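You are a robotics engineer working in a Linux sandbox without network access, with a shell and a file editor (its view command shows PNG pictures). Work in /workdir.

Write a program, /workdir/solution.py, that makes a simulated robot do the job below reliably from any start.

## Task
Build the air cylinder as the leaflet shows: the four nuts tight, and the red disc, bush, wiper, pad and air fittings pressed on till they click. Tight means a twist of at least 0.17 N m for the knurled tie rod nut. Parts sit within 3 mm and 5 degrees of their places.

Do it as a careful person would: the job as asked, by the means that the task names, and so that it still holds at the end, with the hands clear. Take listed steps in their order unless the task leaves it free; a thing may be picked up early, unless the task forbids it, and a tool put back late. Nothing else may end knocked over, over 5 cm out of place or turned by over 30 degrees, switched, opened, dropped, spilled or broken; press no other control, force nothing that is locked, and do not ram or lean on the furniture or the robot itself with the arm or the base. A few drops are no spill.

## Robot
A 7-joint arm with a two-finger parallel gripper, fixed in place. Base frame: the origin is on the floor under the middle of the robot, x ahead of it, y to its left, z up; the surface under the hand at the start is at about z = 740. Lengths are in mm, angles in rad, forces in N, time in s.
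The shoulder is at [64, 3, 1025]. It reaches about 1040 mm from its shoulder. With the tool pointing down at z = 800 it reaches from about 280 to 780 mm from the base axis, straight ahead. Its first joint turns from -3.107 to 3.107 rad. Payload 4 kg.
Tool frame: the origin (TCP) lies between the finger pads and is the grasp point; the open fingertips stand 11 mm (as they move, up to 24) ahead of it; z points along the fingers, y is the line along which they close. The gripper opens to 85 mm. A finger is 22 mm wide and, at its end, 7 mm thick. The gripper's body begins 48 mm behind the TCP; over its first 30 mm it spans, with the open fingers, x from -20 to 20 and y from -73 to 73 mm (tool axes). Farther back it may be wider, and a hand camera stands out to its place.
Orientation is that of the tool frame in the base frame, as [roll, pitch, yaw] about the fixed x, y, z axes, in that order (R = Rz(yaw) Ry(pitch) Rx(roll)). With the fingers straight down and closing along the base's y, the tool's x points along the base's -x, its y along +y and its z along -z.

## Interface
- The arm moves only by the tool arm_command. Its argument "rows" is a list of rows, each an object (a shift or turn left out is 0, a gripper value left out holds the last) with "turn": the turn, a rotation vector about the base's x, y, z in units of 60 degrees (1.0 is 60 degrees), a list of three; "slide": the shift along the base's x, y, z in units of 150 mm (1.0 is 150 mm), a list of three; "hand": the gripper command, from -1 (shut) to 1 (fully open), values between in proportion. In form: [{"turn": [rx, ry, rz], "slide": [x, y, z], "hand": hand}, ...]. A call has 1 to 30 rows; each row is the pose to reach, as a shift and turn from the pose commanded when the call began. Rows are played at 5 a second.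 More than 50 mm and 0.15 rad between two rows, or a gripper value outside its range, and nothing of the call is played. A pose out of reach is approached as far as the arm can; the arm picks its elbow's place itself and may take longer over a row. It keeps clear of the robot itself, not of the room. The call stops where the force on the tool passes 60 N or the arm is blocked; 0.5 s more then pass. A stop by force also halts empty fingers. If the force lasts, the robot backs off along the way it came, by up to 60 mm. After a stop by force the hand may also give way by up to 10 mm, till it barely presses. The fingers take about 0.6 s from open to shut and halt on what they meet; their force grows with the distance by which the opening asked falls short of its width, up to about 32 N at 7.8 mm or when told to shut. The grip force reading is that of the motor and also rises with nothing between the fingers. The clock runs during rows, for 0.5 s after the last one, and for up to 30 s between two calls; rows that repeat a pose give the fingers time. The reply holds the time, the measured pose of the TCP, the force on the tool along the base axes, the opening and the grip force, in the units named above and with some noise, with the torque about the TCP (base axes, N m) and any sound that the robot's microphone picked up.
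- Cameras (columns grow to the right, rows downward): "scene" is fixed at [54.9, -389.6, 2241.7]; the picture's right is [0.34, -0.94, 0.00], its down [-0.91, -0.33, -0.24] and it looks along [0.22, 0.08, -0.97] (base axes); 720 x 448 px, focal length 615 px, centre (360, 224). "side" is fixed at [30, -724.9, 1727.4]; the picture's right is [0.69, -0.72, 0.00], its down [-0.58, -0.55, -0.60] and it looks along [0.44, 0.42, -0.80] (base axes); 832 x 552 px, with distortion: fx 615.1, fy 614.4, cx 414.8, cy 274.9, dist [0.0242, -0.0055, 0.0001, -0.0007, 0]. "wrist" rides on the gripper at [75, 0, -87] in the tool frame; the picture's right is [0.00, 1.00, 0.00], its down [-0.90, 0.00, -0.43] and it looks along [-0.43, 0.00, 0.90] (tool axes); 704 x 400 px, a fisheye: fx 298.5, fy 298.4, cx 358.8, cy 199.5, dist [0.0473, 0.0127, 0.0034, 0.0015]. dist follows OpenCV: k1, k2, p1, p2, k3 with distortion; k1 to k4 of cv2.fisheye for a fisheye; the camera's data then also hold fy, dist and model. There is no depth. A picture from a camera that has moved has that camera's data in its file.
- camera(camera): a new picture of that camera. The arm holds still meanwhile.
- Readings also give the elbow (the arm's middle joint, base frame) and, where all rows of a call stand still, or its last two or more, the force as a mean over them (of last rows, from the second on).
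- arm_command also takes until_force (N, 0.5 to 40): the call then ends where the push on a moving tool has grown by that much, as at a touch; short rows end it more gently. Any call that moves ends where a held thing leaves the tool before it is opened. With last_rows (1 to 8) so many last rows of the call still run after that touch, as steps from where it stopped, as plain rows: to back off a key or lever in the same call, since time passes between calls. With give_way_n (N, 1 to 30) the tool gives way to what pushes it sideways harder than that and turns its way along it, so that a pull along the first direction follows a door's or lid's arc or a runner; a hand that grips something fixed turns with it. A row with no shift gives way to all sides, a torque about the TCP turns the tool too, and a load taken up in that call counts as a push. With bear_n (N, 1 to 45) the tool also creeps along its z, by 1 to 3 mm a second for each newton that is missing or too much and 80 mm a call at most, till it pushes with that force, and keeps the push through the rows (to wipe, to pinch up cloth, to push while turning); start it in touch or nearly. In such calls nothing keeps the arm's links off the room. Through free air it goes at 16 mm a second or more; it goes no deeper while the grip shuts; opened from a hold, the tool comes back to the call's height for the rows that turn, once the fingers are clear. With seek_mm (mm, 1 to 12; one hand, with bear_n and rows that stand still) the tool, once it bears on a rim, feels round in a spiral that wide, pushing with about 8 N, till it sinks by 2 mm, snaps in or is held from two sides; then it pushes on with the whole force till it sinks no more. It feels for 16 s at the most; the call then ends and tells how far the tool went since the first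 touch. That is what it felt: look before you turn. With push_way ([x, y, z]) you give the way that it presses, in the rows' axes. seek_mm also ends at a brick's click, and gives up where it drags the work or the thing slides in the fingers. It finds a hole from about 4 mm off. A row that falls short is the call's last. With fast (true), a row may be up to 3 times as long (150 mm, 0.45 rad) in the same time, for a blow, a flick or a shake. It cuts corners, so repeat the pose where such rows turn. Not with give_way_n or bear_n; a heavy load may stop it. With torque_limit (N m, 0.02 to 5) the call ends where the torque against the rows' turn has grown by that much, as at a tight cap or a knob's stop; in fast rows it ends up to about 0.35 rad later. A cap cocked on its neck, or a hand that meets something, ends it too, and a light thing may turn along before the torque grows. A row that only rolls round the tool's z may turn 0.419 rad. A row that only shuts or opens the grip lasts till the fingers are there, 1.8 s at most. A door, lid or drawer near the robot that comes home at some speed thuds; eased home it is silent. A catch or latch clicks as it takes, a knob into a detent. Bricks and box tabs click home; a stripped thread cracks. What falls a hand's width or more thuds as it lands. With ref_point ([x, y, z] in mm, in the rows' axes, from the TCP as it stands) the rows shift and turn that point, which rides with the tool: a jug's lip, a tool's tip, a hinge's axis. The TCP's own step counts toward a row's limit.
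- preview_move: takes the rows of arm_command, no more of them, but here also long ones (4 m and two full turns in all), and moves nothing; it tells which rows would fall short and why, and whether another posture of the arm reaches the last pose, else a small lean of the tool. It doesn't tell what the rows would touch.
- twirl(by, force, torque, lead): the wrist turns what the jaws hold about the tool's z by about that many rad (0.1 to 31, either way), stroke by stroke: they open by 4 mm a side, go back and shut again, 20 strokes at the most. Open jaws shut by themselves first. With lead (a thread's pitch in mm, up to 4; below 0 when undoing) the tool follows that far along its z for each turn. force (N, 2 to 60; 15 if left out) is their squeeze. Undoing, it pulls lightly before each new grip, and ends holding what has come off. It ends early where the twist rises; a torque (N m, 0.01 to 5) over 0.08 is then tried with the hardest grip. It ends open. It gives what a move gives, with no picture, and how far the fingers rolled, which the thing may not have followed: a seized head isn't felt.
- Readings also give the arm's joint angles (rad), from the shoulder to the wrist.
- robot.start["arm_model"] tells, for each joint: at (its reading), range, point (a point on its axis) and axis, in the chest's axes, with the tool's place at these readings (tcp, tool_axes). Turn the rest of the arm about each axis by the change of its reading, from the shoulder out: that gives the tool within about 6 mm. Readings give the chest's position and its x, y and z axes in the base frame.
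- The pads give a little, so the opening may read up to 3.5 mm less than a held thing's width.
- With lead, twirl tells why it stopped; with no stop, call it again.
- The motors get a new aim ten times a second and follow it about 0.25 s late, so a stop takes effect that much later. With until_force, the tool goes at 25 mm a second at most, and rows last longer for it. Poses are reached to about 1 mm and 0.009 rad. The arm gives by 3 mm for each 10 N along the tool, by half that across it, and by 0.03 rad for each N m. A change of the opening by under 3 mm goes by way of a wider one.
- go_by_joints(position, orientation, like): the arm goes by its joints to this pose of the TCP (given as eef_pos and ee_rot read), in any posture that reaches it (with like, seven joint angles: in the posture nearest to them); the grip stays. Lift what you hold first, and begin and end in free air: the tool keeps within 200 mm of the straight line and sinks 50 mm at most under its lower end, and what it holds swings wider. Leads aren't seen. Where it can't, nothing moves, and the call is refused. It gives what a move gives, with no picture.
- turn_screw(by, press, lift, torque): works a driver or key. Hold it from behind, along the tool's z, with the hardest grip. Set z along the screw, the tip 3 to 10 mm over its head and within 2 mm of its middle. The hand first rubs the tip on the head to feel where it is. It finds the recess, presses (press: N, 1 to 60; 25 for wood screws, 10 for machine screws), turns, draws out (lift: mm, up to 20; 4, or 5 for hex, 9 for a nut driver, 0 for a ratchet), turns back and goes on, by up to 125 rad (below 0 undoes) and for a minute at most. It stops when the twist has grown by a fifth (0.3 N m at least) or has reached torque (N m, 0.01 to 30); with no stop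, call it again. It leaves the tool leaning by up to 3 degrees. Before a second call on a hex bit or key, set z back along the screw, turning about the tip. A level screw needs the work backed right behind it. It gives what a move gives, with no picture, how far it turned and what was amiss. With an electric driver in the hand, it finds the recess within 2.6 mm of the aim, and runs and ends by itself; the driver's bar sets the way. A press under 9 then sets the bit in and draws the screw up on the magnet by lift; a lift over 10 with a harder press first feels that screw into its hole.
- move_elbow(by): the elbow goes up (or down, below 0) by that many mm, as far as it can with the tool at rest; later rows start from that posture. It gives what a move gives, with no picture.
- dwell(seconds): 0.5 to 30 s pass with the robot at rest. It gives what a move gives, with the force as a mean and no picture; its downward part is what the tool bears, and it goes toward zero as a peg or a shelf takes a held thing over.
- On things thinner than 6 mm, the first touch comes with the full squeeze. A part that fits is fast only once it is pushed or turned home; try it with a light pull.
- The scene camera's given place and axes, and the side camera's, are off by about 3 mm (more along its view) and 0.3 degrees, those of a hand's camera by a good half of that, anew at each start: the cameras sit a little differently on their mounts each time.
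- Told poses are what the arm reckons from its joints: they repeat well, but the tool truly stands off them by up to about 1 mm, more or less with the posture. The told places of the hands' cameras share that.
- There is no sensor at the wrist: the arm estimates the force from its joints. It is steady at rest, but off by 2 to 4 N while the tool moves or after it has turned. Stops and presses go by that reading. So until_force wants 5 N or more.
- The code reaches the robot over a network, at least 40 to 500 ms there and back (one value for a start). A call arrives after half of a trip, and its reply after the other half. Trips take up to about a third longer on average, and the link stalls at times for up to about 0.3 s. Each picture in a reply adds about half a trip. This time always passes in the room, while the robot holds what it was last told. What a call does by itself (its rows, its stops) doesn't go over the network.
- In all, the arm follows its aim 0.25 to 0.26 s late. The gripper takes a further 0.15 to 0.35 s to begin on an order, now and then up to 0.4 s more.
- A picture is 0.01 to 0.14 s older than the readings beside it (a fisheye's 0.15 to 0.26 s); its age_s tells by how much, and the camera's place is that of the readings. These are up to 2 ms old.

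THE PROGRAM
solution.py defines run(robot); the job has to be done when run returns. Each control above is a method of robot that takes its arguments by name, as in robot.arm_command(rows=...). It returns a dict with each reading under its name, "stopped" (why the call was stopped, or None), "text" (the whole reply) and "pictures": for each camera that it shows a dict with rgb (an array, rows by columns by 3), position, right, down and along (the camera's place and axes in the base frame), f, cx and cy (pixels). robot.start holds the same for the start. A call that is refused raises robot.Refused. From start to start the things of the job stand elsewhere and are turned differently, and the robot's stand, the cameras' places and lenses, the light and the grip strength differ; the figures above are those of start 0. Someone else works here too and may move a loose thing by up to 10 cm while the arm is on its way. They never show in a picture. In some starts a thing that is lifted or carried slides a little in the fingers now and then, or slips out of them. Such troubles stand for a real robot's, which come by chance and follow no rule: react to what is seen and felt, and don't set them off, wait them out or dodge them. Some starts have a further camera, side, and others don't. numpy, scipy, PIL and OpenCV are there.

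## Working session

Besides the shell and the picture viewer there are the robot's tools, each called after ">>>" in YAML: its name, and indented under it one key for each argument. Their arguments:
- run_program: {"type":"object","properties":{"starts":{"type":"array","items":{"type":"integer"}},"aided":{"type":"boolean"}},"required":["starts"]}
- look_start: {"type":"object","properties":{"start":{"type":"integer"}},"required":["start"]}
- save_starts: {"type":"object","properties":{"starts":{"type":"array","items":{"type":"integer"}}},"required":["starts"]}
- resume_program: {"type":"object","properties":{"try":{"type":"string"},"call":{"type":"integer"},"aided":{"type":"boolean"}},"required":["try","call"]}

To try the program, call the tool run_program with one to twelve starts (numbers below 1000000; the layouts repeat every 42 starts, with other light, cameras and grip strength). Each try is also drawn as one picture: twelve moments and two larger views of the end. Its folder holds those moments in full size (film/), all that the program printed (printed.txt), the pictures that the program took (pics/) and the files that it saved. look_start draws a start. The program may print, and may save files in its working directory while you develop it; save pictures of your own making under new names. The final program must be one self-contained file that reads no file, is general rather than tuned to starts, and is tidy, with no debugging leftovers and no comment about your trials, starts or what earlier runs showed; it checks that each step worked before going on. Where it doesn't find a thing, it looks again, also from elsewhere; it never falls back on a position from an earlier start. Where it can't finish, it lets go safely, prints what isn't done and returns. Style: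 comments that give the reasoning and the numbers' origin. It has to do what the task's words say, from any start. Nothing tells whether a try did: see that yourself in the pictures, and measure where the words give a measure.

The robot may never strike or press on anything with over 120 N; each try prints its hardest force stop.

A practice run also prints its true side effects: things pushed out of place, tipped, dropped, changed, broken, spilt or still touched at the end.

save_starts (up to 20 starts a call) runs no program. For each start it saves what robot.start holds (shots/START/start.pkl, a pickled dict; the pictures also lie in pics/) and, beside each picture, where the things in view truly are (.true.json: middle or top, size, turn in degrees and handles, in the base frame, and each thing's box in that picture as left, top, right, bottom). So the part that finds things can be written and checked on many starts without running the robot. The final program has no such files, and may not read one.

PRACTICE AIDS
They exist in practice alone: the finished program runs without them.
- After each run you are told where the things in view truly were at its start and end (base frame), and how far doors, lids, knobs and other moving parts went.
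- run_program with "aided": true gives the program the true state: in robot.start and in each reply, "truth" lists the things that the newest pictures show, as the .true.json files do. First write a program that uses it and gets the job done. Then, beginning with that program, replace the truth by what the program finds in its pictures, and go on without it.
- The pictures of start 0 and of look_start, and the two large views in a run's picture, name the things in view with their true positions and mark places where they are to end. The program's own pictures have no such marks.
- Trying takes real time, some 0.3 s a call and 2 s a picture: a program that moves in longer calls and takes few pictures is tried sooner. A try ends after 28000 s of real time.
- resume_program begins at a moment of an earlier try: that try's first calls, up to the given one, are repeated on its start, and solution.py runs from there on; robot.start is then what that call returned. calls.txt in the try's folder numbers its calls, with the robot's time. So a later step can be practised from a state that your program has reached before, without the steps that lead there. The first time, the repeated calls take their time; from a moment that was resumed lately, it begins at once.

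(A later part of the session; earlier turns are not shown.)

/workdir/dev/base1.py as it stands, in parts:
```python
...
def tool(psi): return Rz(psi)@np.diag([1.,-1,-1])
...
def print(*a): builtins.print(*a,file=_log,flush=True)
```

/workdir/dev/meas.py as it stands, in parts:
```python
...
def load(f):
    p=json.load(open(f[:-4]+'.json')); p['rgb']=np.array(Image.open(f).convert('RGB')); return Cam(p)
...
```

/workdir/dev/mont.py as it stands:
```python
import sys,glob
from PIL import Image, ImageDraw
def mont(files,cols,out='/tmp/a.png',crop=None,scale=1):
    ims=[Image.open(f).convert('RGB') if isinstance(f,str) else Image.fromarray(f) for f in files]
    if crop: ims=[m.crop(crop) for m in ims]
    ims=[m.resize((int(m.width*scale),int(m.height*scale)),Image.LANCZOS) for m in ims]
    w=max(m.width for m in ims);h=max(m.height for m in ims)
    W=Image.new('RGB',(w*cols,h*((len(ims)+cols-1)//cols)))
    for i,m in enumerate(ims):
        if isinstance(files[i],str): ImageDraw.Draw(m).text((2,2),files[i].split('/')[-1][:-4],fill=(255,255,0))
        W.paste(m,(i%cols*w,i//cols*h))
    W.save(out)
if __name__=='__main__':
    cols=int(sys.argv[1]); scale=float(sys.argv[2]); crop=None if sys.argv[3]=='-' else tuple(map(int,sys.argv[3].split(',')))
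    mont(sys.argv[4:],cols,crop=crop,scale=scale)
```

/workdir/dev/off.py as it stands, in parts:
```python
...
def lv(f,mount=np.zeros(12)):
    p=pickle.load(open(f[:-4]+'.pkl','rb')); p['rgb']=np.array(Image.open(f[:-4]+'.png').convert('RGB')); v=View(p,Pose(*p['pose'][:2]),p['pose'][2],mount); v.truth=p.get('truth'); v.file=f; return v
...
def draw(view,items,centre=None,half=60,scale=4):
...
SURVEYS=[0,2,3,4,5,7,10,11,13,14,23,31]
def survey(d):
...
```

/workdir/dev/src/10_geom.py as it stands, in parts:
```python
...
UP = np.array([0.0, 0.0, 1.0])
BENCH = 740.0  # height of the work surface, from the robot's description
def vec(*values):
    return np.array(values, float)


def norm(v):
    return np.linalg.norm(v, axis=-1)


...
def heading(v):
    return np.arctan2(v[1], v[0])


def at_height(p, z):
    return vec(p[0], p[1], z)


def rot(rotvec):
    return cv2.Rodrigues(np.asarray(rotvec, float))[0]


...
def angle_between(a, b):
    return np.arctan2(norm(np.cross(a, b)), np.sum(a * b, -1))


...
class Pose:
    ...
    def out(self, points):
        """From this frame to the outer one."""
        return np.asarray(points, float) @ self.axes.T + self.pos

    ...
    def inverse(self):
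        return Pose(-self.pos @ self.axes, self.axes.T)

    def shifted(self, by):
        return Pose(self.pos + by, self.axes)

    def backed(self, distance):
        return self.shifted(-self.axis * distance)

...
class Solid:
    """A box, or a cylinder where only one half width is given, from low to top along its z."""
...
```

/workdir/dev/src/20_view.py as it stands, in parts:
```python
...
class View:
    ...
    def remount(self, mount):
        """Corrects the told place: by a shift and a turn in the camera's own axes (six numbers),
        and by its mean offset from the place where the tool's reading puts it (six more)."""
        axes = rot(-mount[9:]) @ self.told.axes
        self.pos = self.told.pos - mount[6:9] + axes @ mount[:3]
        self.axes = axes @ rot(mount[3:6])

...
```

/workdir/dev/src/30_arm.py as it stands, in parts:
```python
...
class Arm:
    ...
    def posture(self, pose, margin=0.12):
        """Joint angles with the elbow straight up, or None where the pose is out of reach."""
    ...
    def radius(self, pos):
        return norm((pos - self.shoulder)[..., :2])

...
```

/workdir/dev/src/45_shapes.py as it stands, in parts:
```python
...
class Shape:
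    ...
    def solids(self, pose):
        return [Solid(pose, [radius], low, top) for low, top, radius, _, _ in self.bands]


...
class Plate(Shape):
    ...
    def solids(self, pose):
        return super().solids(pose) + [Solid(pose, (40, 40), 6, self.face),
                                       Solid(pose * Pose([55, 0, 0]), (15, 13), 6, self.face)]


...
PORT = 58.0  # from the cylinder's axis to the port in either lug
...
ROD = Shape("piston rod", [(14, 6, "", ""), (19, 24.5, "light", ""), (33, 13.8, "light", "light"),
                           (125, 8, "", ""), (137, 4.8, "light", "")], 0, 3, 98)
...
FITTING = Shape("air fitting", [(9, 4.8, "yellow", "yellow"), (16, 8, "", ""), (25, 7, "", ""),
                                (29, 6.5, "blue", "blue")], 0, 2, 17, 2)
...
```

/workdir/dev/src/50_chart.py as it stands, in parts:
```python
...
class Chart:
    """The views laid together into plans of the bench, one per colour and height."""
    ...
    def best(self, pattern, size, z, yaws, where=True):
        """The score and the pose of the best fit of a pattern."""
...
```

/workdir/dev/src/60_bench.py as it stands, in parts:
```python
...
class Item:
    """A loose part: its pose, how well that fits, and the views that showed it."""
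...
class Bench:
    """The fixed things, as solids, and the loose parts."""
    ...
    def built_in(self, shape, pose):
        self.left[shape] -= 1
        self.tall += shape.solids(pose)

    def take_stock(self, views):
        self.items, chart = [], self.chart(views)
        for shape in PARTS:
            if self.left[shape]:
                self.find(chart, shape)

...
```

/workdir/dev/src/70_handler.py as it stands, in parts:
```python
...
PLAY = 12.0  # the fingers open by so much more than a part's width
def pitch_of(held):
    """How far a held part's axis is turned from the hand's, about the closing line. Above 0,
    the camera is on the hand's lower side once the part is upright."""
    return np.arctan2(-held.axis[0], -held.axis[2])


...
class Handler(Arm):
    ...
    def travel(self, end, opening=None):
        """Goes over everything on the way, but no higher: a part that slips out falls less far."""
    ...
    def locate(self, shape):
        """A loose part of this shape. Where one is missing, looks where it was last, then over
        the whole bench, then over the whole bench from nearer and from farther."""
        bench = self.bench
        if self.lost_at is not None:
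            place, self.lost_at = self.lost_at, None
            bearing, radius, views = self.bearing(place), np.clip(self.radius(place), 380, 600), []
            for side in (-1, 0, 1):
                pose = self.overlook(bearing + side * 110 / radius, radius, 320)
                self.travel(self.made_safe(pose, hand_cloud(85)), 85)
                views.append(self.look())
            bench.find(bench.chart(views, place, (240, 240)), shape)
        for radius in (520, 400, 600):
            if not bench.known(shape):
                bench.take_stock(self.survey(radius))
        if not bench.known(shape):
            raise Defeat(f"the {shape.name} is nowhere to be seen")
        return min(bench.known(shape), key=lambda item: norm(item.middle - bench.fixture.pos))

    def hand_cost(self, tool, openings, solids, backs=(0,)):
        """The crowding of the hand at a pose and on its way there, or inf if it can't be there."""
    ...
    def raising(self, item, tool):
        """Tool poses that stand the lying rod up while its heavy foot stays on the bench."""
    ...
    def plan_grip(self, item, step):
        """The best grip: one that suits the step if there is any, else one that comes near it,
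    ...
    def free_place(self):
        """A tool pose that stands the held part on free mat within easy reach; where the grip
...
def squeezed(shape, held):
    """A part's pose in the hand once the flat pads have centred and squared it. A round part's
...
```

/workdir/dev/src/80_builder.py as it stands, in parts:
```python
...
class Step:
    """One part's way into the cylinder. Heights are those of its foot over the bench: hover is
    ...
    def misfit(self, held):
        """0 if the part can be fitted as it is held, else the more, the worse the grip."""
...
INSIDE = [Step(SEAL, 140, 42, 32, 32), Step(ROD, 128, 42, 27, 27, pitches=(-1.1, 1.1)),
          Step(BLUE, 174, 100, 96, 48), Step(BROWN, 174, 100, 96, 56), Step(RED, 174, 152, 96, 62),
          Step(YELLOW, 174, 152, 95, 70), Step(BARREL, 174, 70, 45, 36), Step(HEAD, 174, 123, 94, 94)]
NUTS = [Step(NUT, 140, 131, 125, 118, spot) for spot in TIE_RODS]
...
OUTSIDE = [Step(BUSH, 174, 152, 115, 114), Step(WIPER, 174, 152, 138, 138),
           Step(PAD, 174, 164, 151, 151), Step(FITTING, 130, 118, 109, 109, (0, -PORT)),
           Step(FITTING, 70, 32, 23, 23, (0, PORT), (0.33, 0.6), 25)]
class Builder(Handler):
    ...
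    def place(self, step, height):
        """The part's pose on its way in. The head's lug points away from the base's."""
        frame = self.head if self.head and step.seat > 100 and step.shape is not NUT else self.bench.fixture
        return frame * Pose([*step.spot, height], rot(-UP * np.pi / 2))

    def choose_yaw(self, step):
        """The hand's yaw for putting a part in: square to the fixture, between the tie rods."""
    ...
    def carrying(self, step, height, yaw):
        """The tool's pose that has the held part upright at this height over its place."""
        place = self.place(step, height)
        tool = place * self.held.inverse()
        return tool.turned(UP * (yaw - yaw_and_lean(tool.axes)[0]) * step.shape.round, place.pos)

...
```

```bash
cd /workdir/dev; cat > plan.py <<'E'
exec(open('/workdir/dev/off.py').read())
log=lambda *a:None
M6=vec(0.6,0.5,-1.2,-0.0023,0.0017,0.001)
class R: pass
for n in [int(a) for a in sys.argv[1:]] or SURVEYS:
    r=R(); r.start=pickle.load(open('/workdir/shots/%d/start.pkl'%n,'rb')); B=Builder(r)
    V,T=survey(n); m=np.r_[M6,np.mean([v.offset for v in V],0)]
    for v in V: v.remount(m)
    s,F=Chart(V,Pose([400,0,740]),(450,800)).best(fixture_pattern,130,16,np.arange(-1.2,1.21,0.1))
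    F=Pose(F.pos,rot(UP*round(heading(F.axes[:,0])/np.pi*4)*np.pi/4))
    b=B.bench=Bench(F,V); b.tall.append(Solid(Pose(at_height(B.shoulder, BENCH)), [100], 0, 350)); b.take_stock(V); t0=time.time()
    rows=[0]; bad=[]
    def follow(poses,opening=None):
        rows[0]+=len(poses); k=sum(B.posture(p,0.0) is None for p in poses)
        if k: out.append('[%d unreachable]'%k)
        B.aim=B.tool=poses[-1]; B.opening=opening or B.opening
    B.follow=follow; out=[]
    for st in INSIDE+NUTS+OUTSIDE:
      try:
        for k in range(4):
            it=B.locate(st.shape); g=B.plan_grip(it,st); B.travel(g.backed(30),st.shape.width+PLAY)
            c=B.hand_cost(g,(st.shape.width,st.shape.width+PLAY),b.solids(it),(0,25,60))
            b.items.remove(it); B.shape,B.held=st.shape,squeezed(st.shape,g.inverse()*it.pose); B.opening=st.shape.width
            mis=st.misfit(B.held)
            if mis or c>1.7 or k or it.lying: out.append('%s r%d p%.0f l%.0f c%.1f%s'%(st.shape.name.split()[-1],B.radius(it.middle),np.degrees(pitch_of(B.held)),np.degrees(angle_between(g.axis,-UP)),c,'>' if mis else ';'))
            if not mis:
                if st.shape is ROD and it.lying: follow(B.raising(it,g))
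                break
            p=B.free_place(); B.travel(p.shifted(UP*22)); b.items.append(Item(st.shape,p*B.held,[])); B.shape=B.held=None; B.aim=B.tool=p.backed(40)
        yaw=B.choose_yaw(st); B.travel(B.carrying(st,st.hover,yaw).shifted(F.axes[:,1]*st.swerve))
        c=B.hand_cost(B.carrying(st,st.release,yaw),[st.shape.width+PLAY],b.solids(),(0,30))
        if c>1.7: out.append('seat %s c%.1f'%(st.shape.name,c))
        B.shape=B.held=None; b.built_in(st.shape,B.place(st,st.seat))
      except Exception as e:
        import traceback; out.append('EXC %s %r %s'%(st.shape.name,e,traceback.format_exc().split('\n')[-5:-2])); break
    print(n,'%.0fs'%(time.time()-t0),rows,*out)
E
(OMP_NUM_THREADS=1 python plan.py 0 2 3 4 5 7 > /tmp/d1 2>&1 &  OMP_NUM_THREADS=1 python plan.py 10 11 13 14 23 31 > /tmp/d2 2>&1; wait); cat /tmp/d1 /tmp/d2
```

```text
0 9s [527] rod r380 p111 l9 c7.7> rod r485 p63 l36 c0.0; ring r242 p9 l9 c0.0> ring r355 p0 l0 c0.0; head r800 p-15 l15 c0.0> head r584 p0 l0 c0.0;
2 7s [370] barrel r810 p21 l21 c0.0> barrel r508 p-0 l0 c0.0;
3 9s [564] ring r373 p9 l23 c0.4> ring r445 p-0 l0 c0.0; head r723 p9 l9 c0.0> head r590 p-0 l0 c0.0; nut r266 p-9 l9 c0.0> nut r433 p0 l0 c0.0;
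4 11s [482] rod r429 p-90 l10 c0.0> rod r440 p-63 l36 c0.0; ring r815 p21 l21 c0.0> ring r578 p0 l0 c0.0; barrel r725 p-9 l9 c0.0> barrel r577 p0 l0 c0.0;
5 6s [391] pad r243 p-9 l9 c0.0> pad r352 p-0 l0 c0.0;
7 7s [394] barrel r769 p15 l15 c0.0> barrel r419 p0 l0 c0.0;
10 8s [475] rod r659 p90 l10 c1.3> rod r486 p63 l36 c0.0;
11 14s [501] rod r355 p90 l10 c0.0> rod r491 p63 l36 c0.0; nut r332 p39 l58 c0.0> nut r287 p-0 l0 c0.0; fitting r500 p21 l21 c0.0> fitting r582 p-0 l0 c0.0;
13 8s [475] ring r748 p-9 l9 c0.0> ring r590 p-0 l0 c0.0; barrel r753 p9 l9 c0.0> barrel r425 p0 l0 c0.0; head r790 p15 l15 c0.0> head r425 p-0 l0 c0.0;
14 9s [483] seal r679 p-9 l9 c0.5> seal r582 p0 l0 c0.0; seal r740 p-9 l9 c0.0> seal r582 p0 l0 c0.0; ring r775 p-15 l15 c0.0> ring r582 p0 l0 c0.0; nut r837 p-21 l21 c0.0> nut r496 p-0 l0 c0.0;
23 8s [497] fitting r572 p-90 l5 c0.0> fitting r712 p0 l0 c0.0; fitting r499 p39 l57 c0.0> fitting r493 p21 l21 c0.0;
31 13s [421] seal r726 p-9 l9 c0.0> seal r577 p0 l0 c0.0; ring r792 p-15 l15 c0.0> ring r577 p0 l0 c0.0; head r749 p9 l9 c0.0> head r565 p-0 l0 c0.0; fitting r529 p-33 l33 c0.0> fitting r606 p0 l0 c0.0;
```

```bash
cd /workdir/dev; python - <<'E'
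p='src/80_builder.py'; s=open(p).read()
s=s.replace("Step(FITTING, 130, 118, 109, 109, (0, -PORT)),","Step(FITTING, 130, 118, 109, 109, (0, -PORT), (-0.6, 0.6)),")
open(p,'w').write(s)
p='src/70_handler.py'; s=open(p).read()
s=s.replace("key=lambda item: norm(item.middle - bench.fixture.pos))","key=lambda item: (item.lying, norm(item.middle - self.tool.pos)))")
open(p,'w').write(s)
E
./mk
```

```text
(no output)
```

>>> run_program:
  starts: [4]
  aided: true

```text
start 4: the program ran to its end; ended at 400 s after 258 calls; force stops 0; side effects: none; picture: runs/021_start4/film.png
truly, at the start (base frame, mm): barrel seal middle [467.0, 566.0, 742.0], turned -44.0 degrees; piston rod middle [467.0, 140.0, 756.0], turned -7.0 degrees; piston seal middle [271.0, 648.0, 750.0], turned -43.0 degrees; sensor ring middle [321.0, 770.0, 743.0], turned -68.0 degrees; cushion ring middle [176.0, 517.0, 743.0], turned -37.0 degrees; cylinder barrel middle [773.0, 131.0, 772.0], turned -6.0 degrees; cylinder head middle [714.0, 271.0, 758.0], turned -54.0 degrees; retaining disc middle [311.0, 502.0, 752.0], turned -45.0 degrees; knurled tie rod nut middle [384.0, 236.0, 751.0], turned 50.0 degrees; knurled tie rod nut middle [269.0, 334.0, 751.0], turned 175.0 degrees; knurled tie rod nut middle [329.0, 394.0, 751.0], turned -170.0 degrees; knurled tie rod nut middle [634.0, 337.0, 751.0], turned 142.0 degrees; rod bush middle [544.0, 103.0, 752.0], turned 164.0 degrees; rod wiper ring middle [225.0, 495.0, 744.0], turned -46.0 degrees; pressure pad middle [392.0, 467.0, 752.0], turned -87.0 degrees; air fitting middle [556.0, 334.0, 755.0], turned 168.0 degrees
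truly, at the end (base frame, mm): barrel seal middle [467.0, 396.0, 774.0], turned -44.0 degrees; piston rod middle [467.0, 396.0, 835.0], turned -34.0 degrees; piston seal middle [467.0, 396.0, 792.0], turned -64.0 degrees; sensor ring middle [471.0, 391.0, 803.0], turned -150.0 degrees; cushion ring middle [176.0, 517.0, 743.0], turned -37.0 degrees; cylinder barrel middle [773.0, 131.0, 772.0], turned -6.0 degrees; cylinder head middle [714.0, 271.0, 758.0], turned -54.0 degrees; retaining disc middle [467.0, 396.0, 811.0], turned -53.0 degrees; knurled tie rod nut middle [384.0, 236.0, 751.0], turned 50.0 degrees; knurled tie rod nut middle [269.0, 334.0, 751.0], turned 175.0 degrees; knurled tie rod nut middle [329.0, 394.0, 751.0], turned -170.0 degrees; knurled tie rod nut middle [634.0, 337.0, 751.0], turned 142.0 degrees; rod bush middle [544.0, 103.0, 752.0], turned 164.0 degrees; rod wiper ring middle [225.0, 495.0, 744.0], turned -46.0 degrees; pressure pad middle [392.0, 467.0, 752.0], turned -87.0 degrees; air fitting middle [556.0, 334.0, 755.0], turned 168.0 degrees
Stopped: the retaining disc does not click. Not done: fit the retaining disc, fit the cushion ring, fit the cylinder barrel, fit the cylinder head, fit the tie rod nut, fit the tie rod nut, fit the tie rod nut, fit the tie rod nut, fit the rod bush, fit the rod wiper ring, fit the pressure pad, fit the air fitting, fit the air fitting, tighten a tie rod nut, tighten a tie rod nut, tighten a tie rod nut, tighten a tie rod nut.
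```

```bash
cd /workdir/dev; W=170 ./lg | grep -vE "^  #[0-9]+ [0-9]+  \[" | sed -n '1,/SETBACK fit the retain/p' | sed -e 's/ F \[[^]]*\]//' | head -130
```

```text
  #1 go_by_joints  [290.9, 327.0, 1099.8] y2.53 l0.00 -0.00 o 85.2 0.0 t 2.5  
calib [467.02 395.53 740.28] [  0.07   0.69 783.47] [1.61 0.24 0.71] [ 0.4  -1.63 -1.07] 20 20 0.16277727689361968
  #43 4 until=6 [421.2, 440.6, 795.9] y2.35 l0.00 0.00 o 0.0 25.9 t 60.6 stopped in row 4: FORCE 
calib [467.02 395.53 739.84] [  0.07   0.69 783.47] [1.61 0.06 1.1 ] [ 0.42 -1.64 -1.08] 20 20 0.16283236014176775
   find cylinder head 1.15/0.83@705,282,0
   find cylinder barrel 1.33/0.96@772,129,0
   find pressure pad 1.26/0.84@392,466,0
   find piston rod 0.73/0.47@466,139,100 0.68/0.40@642,463,95 0.66/0.39@654,449,91
   find retaining disc 1.18/0.79@311,501,0
   find piston seal 1.11/0.80@271,648,14
   find sensor ring 1.30/0.88@321,769,0
   find rod bush 0.95/0.62@544,102,0 0.51/0.40@543,100,179 0.35/0.18@311,632,95
   find cushion ring 0.57/0.42@176,516,0 0.49/0.25@542,98,0
   find rod wiper ring 1.20/0.84@224,494,0
   find barrel seal 1.22/0.94@467,565,0
   find tie rod nut 1.28/0.89@384,235,0 1.28/0.92@269,333,0 1.27/0.88@329,394,0 1.22/0.88@634,336,0
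   find air fitting 1.39/0.96@607,427,0 1.24/0.87@556,334,0
STEP barrel seal (0, 0)
JOB 0 fit the barrel seal after call 44 real 52
    TRUTH [467.0, 566.0, 742.0] fix [120.3 120.8] foot 0.0 tilt 0 yaw -44.0
  recheck barrel seal 1 [467.47 565.47 741.82] moved [ 0.04 -0.04 -0.02] tilt 0.0 s 0.97 False
    TRUTH [467.0, 566.0, 742.0] fix [120.3 120.8] foot 0.0 tilt 0 yaw -44.0
  recheck barrel seal 2 [467.53 566.06 741.8 ] moved [ 0.07  0.59 -0.02] tilt 0.0 s 0.97 False
  #49 4 until=6 [467.8, 566.0, 759.2] y2.36 l0.00 -0.00 o 70.0 0.1 t 76.1  
HELD barrel seal [ 0.29 -0.   19.9 ] pitch -0.004
    TRUTH [467.0, 396.0, 882.0] fix [0.3 0.3] foot 140.0 tilt 0 yaw -44.0
  hold barrel seal [ 0.29 -0.   19.9 ] | [-0.67  0.07 19.82] -0.006 s=0.82 | [-0.92  0.07 20.21] -0.014 s=0.82
  #55 19 until=6 [465.8, 396.0, 804.7] y2.36 l0.00 -0.00 o 58.0 34.1 t 86.9  
  #57 4 until=6 [466.9, 395.7, 792.0] y2.36 l0.00 -0.00 o 58.0 33.4 t 89.4 stopped in row 4: FORCE 
  foot 32.3 [0.38 0.07]
    TRUTH [467.0, 396.0, 774.0] fix [0.3 0.3] foot 32.0 tilt 0 yaw -44.0
  inspect barrel seal best rise 2 score 0.65 at seat 0.58
STEP piston rod (0, 0)
JOB 1 fit the piston rod after call 60 real 69
    TRUTH [467.0, 140.0, 756.0] fix [-180.3 -181. ] foot -23.0 tilt 99 yaw -7.0
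  recheck piston rod 1 [464.7  137.37 755.89] moved [-1.36 -1.67 -0.41] tilt 101.6 s 0.41 False
    TRUTH [467.0, 140.0, 756.0] fix [-180.3 -181. ] foot -23.0 tilt 99 yaw -7.0
  recheck piston rod 2 [467.53 140.37 758.53] moved [2.83 2.99 2.64] tilt 101.5 s 0.45 False
  #66 6 until=6 [478.0, 149.9, 778.6] y-2.36 l0.00 0.20 o 28.1 0.1 t 106.3  
HELD piston rod [-50.75  -0.    16.76] pitch -1.575
    TRUTH [468.0, 168.0, 776.0] fix [-159.9 -161.9] foot 0.0 tilt 96 yaw 60.0
  hold piston rod [-50.75  -0.    16.76] | [-50.21   0.4   16.78] -1.575 s=0.41 | [-51.34  -0.39   9.36] -1.564 s=0.64
  #71 6 until=6 [459.2, 182.3, 780.3] y-1.05 l-0.00 0.15 o 15.6 34.2 t 114.5 stopped in row 6: FORCE 
  #75 go_by_joints  [463.8, 174.9, 1030.5] y0.41 l-0.00 0.00 o 26.0 0.1 t 123.3  
    TRUTH [467.0, 168.0, 756.0] fix [-160.6 -161.2] foot -23.0 tilt 99 yaw 68.0
  recheck piston rod 1 [466.09 172.86 755.7 ] moved [ -1.03   4.05 -13.23] tilt 95.6 s 0.59 False
    TRUTH [467.0, 168.0, 756.0] fix [-160.6 -161.2] foot -23.0 tilt 99 yaw 68.0
  recheck piston rod 2 [469.49 166.15 760.08] moved [ 3.4  -6.71  4.38] tilt 94.4 s 0.57 False
    TRUTH [467.0, 168.0, 756.0] fix [-160.6 -161.2] foot -23.0 tilt 99 yaw 68.0
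  recheck piston rod 3 [466.19 170.01 758.61] moved [-3.3   3.86 -1.47] tilt 95.9 s 0.47 False
  #82 7 until=6 [490.9, 127.2, 773.6] y-1.06 l0.00 0.57 o 28.1 0.0 t 132.8  
HELD piston rod [-94.62   0.    69.78] pitch -1.103
    TRUTH [467.0, 169.0, 766.0] fix [-159.9 -160.5] foot -5.0 tilt 88 yaw 20.0
  hold piston rod [-94.62   0.    69.78] | [-93.76  -0.07  69.76] -1.103 s=0.25 | [-98.06  -0.55  62.86] -1.155 s=0.40
  #87 6 until=6 [491.5, 125.9, 772.9] y-1.05 l0.00 0.63 o 15.6 33.7 t 138.8 stopped in row 6: FORCE 
    TRUTH [467.0, 168.0, 756.0] fix [-160.6 -161.2] foot -23.0 tilt 99 yaw 68.0
  recheck piston rod 1 [467.48 169.47 763.98] moved [ 0.52  0.81 -1.15] tilt 101.8 s 0.43 False
    TRUTH [467.0, 168.0, 756.0] fix [-160.6 -161.2] foot -23.0 tilt 99 yaw 68.0
  recheck piston rod 2 [464.3  173.82 762.9 ] moved [-3.17  4.35 -1.08] tilt 102.7 s 0.38 False
  #94 7 until=6 [488.5, 130.2, 771.8] y-1.05 l-0.00 0.69 o 28.1 0.0 t 147.4  
HELD piston rod [-94.3   -0.    70.53] pitch -1.098
    TRUTH [471.0, 390.0, 944.0] fix [-1.1 -6.7] foot 132.0 tilt 8 yaw -34.0
  hold piston rod [-94.3   -0.    70.53] | [-94.05   0.08  70.37] -1.100 s=0.13 | [-89.62   0.44  90.79] -1.009 s=0.38
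  #100 16 until=6 [446.7, 416.1, 909.1] y-0.78 l0.00 -1.01 o 15.6 34.0 t 161.1  
  #101 5 until=6 [446.9, 415.7, 887.3] y-0.78 l0.00 -1.02 o 15.6 33.9 t 162.6  
  foot 23.4 [ 1.35 -0.26]
    TRUTH [467.0, 396.0, 835.0] fix [0.3 0.3] foot 27.0 tilt 0 yaw -34.0
  inspect piston rod best rise 1 score 0.59 at seat 0.59
STEP piston seal (0, 0)
JOB 2 fit the piston seal after call 104 real 116
  #106 go_by_joints  [365.4, 317.3, 1030.1] y0.80 l-0.00 0.00 o 26.0 0.0 t 172.6  
    TRUTH [271.0, 648.0, 750.0] fix [ 39.3 317.2] foot -1.0 tilt 16 yaw -43.0
  recheck piston seal 1 [271.66 648.   750.1 ] moved [ 0.46 -0.83  0.41] tilt 16.5 s 0.85 False
    TRUTH [271.0, 648.0, 750.0] fix [ 39.3 317.2] foot -1.0 tilt 16 yaw -43.0
  recheck piston seal 2 [271.4  648.09 749.56] moved [-0.26  0.1  -0.54] tilt 15.5 s 0.89 False
  #111 5 until=6 [268.4, 644.5, 767.3] y-0.73 l0.26 -0.00 o 61.2 0.1 t 180.6  
HELD piston seal [ 0.49 -0.   23.53] pitch -0.000
    TRUTH [467.0, 396.0, 918.0] fix [0.3 0.3] foot 174.0 tilt 1 yaw -46.0
  hold piston seal [ 0.49 -0.   23.53] | [ 0.    0.28 23.58] 0.002 s=0.96 | [ 0.18  0.32 22.59] -0.023 s=0.88
  #117 14 until=6 [467.5, 395.8, 866.2] y-0.78 l-0.00 0.00 o 49.2 33.9 t 190.9  
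  #118 2 until=6 [467.4, 395.7, 859.5] y-0.78 l-0.00 0.00 o 49.2 33.6 t 191.9  
  foot 96.1 [0.12 0.07]
    TRUTH [468.0, 393.0, 801.0] fix [-1.1 -2.5] foot 46.0 tilt 23 yaw -61.0
  inspect piston seal best rise 2 score 0.40 at seat 0.40
STEP sensor ring (0, 0)
JOB 3 fit the sensor ring after call 121 real 134
  #123 go_by_joints  [375.5, 307.1, 1030.0] y0.77 l0.00 -0.00 o 58.9 0.0 t 199.1  
    TRUTH [321.0, 770.0, 743.0] fix [160.8 368.4] foot 0.0 tilt 0 yaw -68.0
  recheck sensor ring 1 [321.97 769.3  742.84] moved [ 0.   -0.36 -0.01] tilt 0.0 s 1.00 False
    TRUTH [321.0, 770.0, 743.0] fix [160.8 368.4] foot 0.0 tilt 0 yaw -68.0
  recheck sensor ring 2 [321.93 769.43 742.84] moved [-0.04  0.12  0.01] tilt 0.0 s 0.99 False
  #128 4 until=6 [321.4, 768.8, 765.4] y0.78 l0.00 -0.37 o 58.9 0.1 t 206.5  
HELD sensor ring [-8.2  0.  23.8] pitch -0.370
SETBACK fit the sensor ring the arm did not get through (stopped in row 11: the held thing left the tool; the commanded pose is now the measured one)
    TRUTH [175.0, 670.0, 745.0] fix [-13.2 400.5] foot -1.0 tilt 6 yaw -62.0
    TRUTH [175.0, 670.0, 745.0] fix [-13.2 400.5] foot -1.0 tilt 6 yaw -62.0
    TRUTH [175.0, 670.0, 745.0] fix [-13.2 400.5] foot -1.0 tilt 6 yaw -62.0
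   find sensor ring 1.30/0.88@176,669,6
    TRUTH [175.0, 670.0, 745.0] fix [-13.2 400.5] foot -1.0 tilt 6 yaw -62.0
  recheck sensor ring 1 [175.38 670.33 742.84] moved [-1.02  0.42 -0.47] tilt 0.0 s 0.91 False
    TRUTH [175.0, 670.0, 745.0] fix [-13.2 400.5] foot -1.0 tilt 6 yaw -62.0
  recheck sensor ring 2 [175.45 670.11 742.84] moved [ 0.08 -0.22 -0.  ] tilt 0.0 s 0.88 False
  #143 4 until=6 [176.3, 669.7, 762.0] y-2.09 l-0.00 -0.00 o 58.4 0.0 t 227.9  
HELD sensor ring [-0.3  -0.   22.46] pitch 0.000
    TRUTH [466.0, 396.0, 920.0] fix [-0.4  1.1] foot 174.0 tilt 7 yaw -179.0
  hold sensor ring [-0.3  -0.   22.46] | [-0.07  0.05 22.44] -0.000 s=0.52 | [ 0.26  0.06 20.17] 0.091 s=0.83
SETBACK fit the sensor ring the sensor ring has turned in the fingers
    TRUTH [466.0, 170.0, 766.0] fix [-159.9 -159.1] foot 23.0 tilt 1 yaw -179.0
  hold sensor ring [ 0.26  0.06 20.17] | [ 0.29  0.08 20.04] 0.090 s=0.81 | [ 1.08  0.08 18.84] 0.100 s=0.82
  #151 6 until=6 [465.0, 169.6, 764.3] y2.36 l-0.05 0.09 o 44.4 33.4 t 240.5 stopped in row 6: FORCE 
  #155 go_by_joints  [465.4, 171.6, 1030.2] y0.40 l0.00 0.00 o 56.4 0.0 t 248.7  
    TRUTH [466.0, 170.0, 743.0] fix [-159.9 -159.1] foot 0.0 tilt 0 yaw -179.0
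  recheck sensor ring 1 [466.85 169.73 742.85] moved [ 0.02  0.51 -4.5 ] tilt 0.0 s 0.95 False
    TRUTH [466.0, 170.0, 743.0] fix [-159.9 -159.1] foot 0.0 tilt 0 yaw -179.0
  recheck sensor ring 2 [466.76 169.79 742.85] moved [-0.09  0.05  0.  ] tilt 0.0 s 0.92 False
  #160 4 until=6 [466.7, 169.7, 762.5] y0.27 l-0.00 -0.00 o 58.4 0.1 t 254.0  
HELD sensor ring [ 0.2  -0.   22.65] pitch 0.000
    TRUTH [466.0, 396.0, 917.0] fix [-0.4  1.1] foot 174.0 tilt 0 yaw -150.0
  hold sensor ring [ 0.2  -0.   22.65] | [-0.23  0.35 22.47] -0.001 s=0.88 | [-0.52  0.43 22.28] -0.049 s=0.89
  #166 14 until=6 [467.1, 396.0, 864.9] y0.78 l-0.00 -0.00 o 44.4 34.2 t 264.3  
  #167 2 until=6 [466.8, 396.0, 858.1] y0.78 l-0.00 -0.00 o 44.4 33.9 t 265.3  
  foot 95.8 [-0.13 -0.  ]
    TRUTH [468.0, 391.0, 806.0] fix [-2.5 -3.9] foot 54.0 tilt 21 yaw -157.0
  inspect sensor ring best rise 9 score 0.15 at seat 0.08
STEP retaining disc (0, 0)
JOB 4 fit the retaining disc after call 170 real 187
    TRUTH [311.0, 502.0, 752.0] fix [-35.4 185.5] foot 8.0 tilt 0 yaw -45.0
  recheck retaining disc 1 [311.66 501.37 751.84] moved [ 0.27 -0.39 -0.  ] tilt 0.0 s 0.90 False
    TRUTH [311.0, 502.0, 752.0] fix [-35.4 185.5] foot 8.0 tilt 0 yaw -45.0
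  recheck retaining disc 2 [311.76 501.38 751.83] moved [ 0.1   0.01 -0.01] tilt 0.0 s 0.83 False
```

```bash
cd /workdir/dev; cat >> off.py <<'E'
def pv(run,n):
    f=glob.glob('/workdir/runs/%s*/p%04d.png'%(run,n))[0]; p=pickle.load(open(f[:-4]+'.pkl','rb')); v=lv(f,p['mount'])
    v.fix=p['fixture'] and Pose(*p['fixture']); v.step=None if p['step'] is None else (INSIDE+NUTS+OUTSIDE)[p['step']]; v.held=p['held'] and Pose(*p['held'][1:]); return v
def pics(run): return [int(f[-8:-4]) for f in sorted(glob.glob('/workdir/runs/%s*/p0*.png'%run))]
E
cat > /tmp/y.py <<'E'
exec(open('/workdir/dev/off.py').read())
print(pics('021')[18:50])
ims=[]
for n in (65,81,93):
    v=pv('021',n); t=[t for t in v.truth if t['name']=='piston rod'][0]; print(t)
    ims.append(v.rgb.astype(np.uint8)[:,100:600])
for n in (104,121,170):
    v=pv('021',n); ims.append(draw(v,[],v.fix.out([0,0,60]),50,5))
mont(ims,3)
E
python /tmp/y.py; grep -o "q3 [-0-9.]*" ../runs/021_start4/log.txt | cut -c4- | head -130 | tr '\n' ' '
```

```text
[46, 48, 53, 60, 63, 65, 70, 77, 79, 81, 86, 91, 93, 98, 104, 108, 110, 115, 121, 125, 127, 134, 136, 138, 140, 142, 147, 150, 157, 159, 164, 170]
{'name': 'piston rod', 'centre': [467.0, 140.0, 756.0], 'size': [49.0, 49.0, 137.0], 'yaw': -7.0, 'tilt': 99, 'foot_top_z': [717.0, 795.0]}
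{'name': 'piston rod', 'centre': [467.0, 168.0, 756.0], 'size': [49.0, 49.0, 137.0], 'yaw': 68.0, 'tilt': 99, 'foot_top_z': [717.0, 795.0]}
{'name': 'piston rod', 'centre': [467.0, 168.0, 756.0], 'size': [49.0, 49.0, 137.0], 'yaw': 68.0, 'tilt': 99, 'foot_top_z': [717.0, 795.0]}
0.033 -0.325 -0.216 -0.162 -0.07 0.021 0.113 0.199 0.29 0.382 0.443 0.527 0.625 0.698 0.003 -0.094 -0.075 0.23 0.592 0.915 1.183 0.271 0.197 0.194 0.187 0.201 0.169 0.197 0.194 0.194 0.19 0.18 0.18 0.164 0.164 0.175 0.175 0.169 1.054 1.33 1.155 1.105 1.105 1.159 0.911 0.878 0.878 0.942 0.794 -0.005 0.192 0.162 0.175 0.145 0.143 0.162 0.133 0.126 0.126 0.152 0.154 0.126 0.101 0.098 0.976 0.979 0.955 0.918 0.908 0.908 0.969 0.37 -0.009 0.37 0.367 0.339 0.337 0.349 0.314 0.312 0.295 0.293 0.293 0.309 -0.049 -0.049 0.07 0.07 0.07 0.07 0.07 0.251 0.251 -1.087 -1.115 -1.121 -1.023 -0.967 -0.956 -0.956 -0.99 -0.836 -0.836 -0.667 -0.628 -0.628 -0.668 -0.44 -0.007 0.014 0.003 0.003 0.003 0.003 -0.134 -0.134 -0.127 -0.127 -0.127 -0.136 0.171 0.157 0.152 0.152 0.159 0.246 0.248 0.244 0.243 0.227 
```

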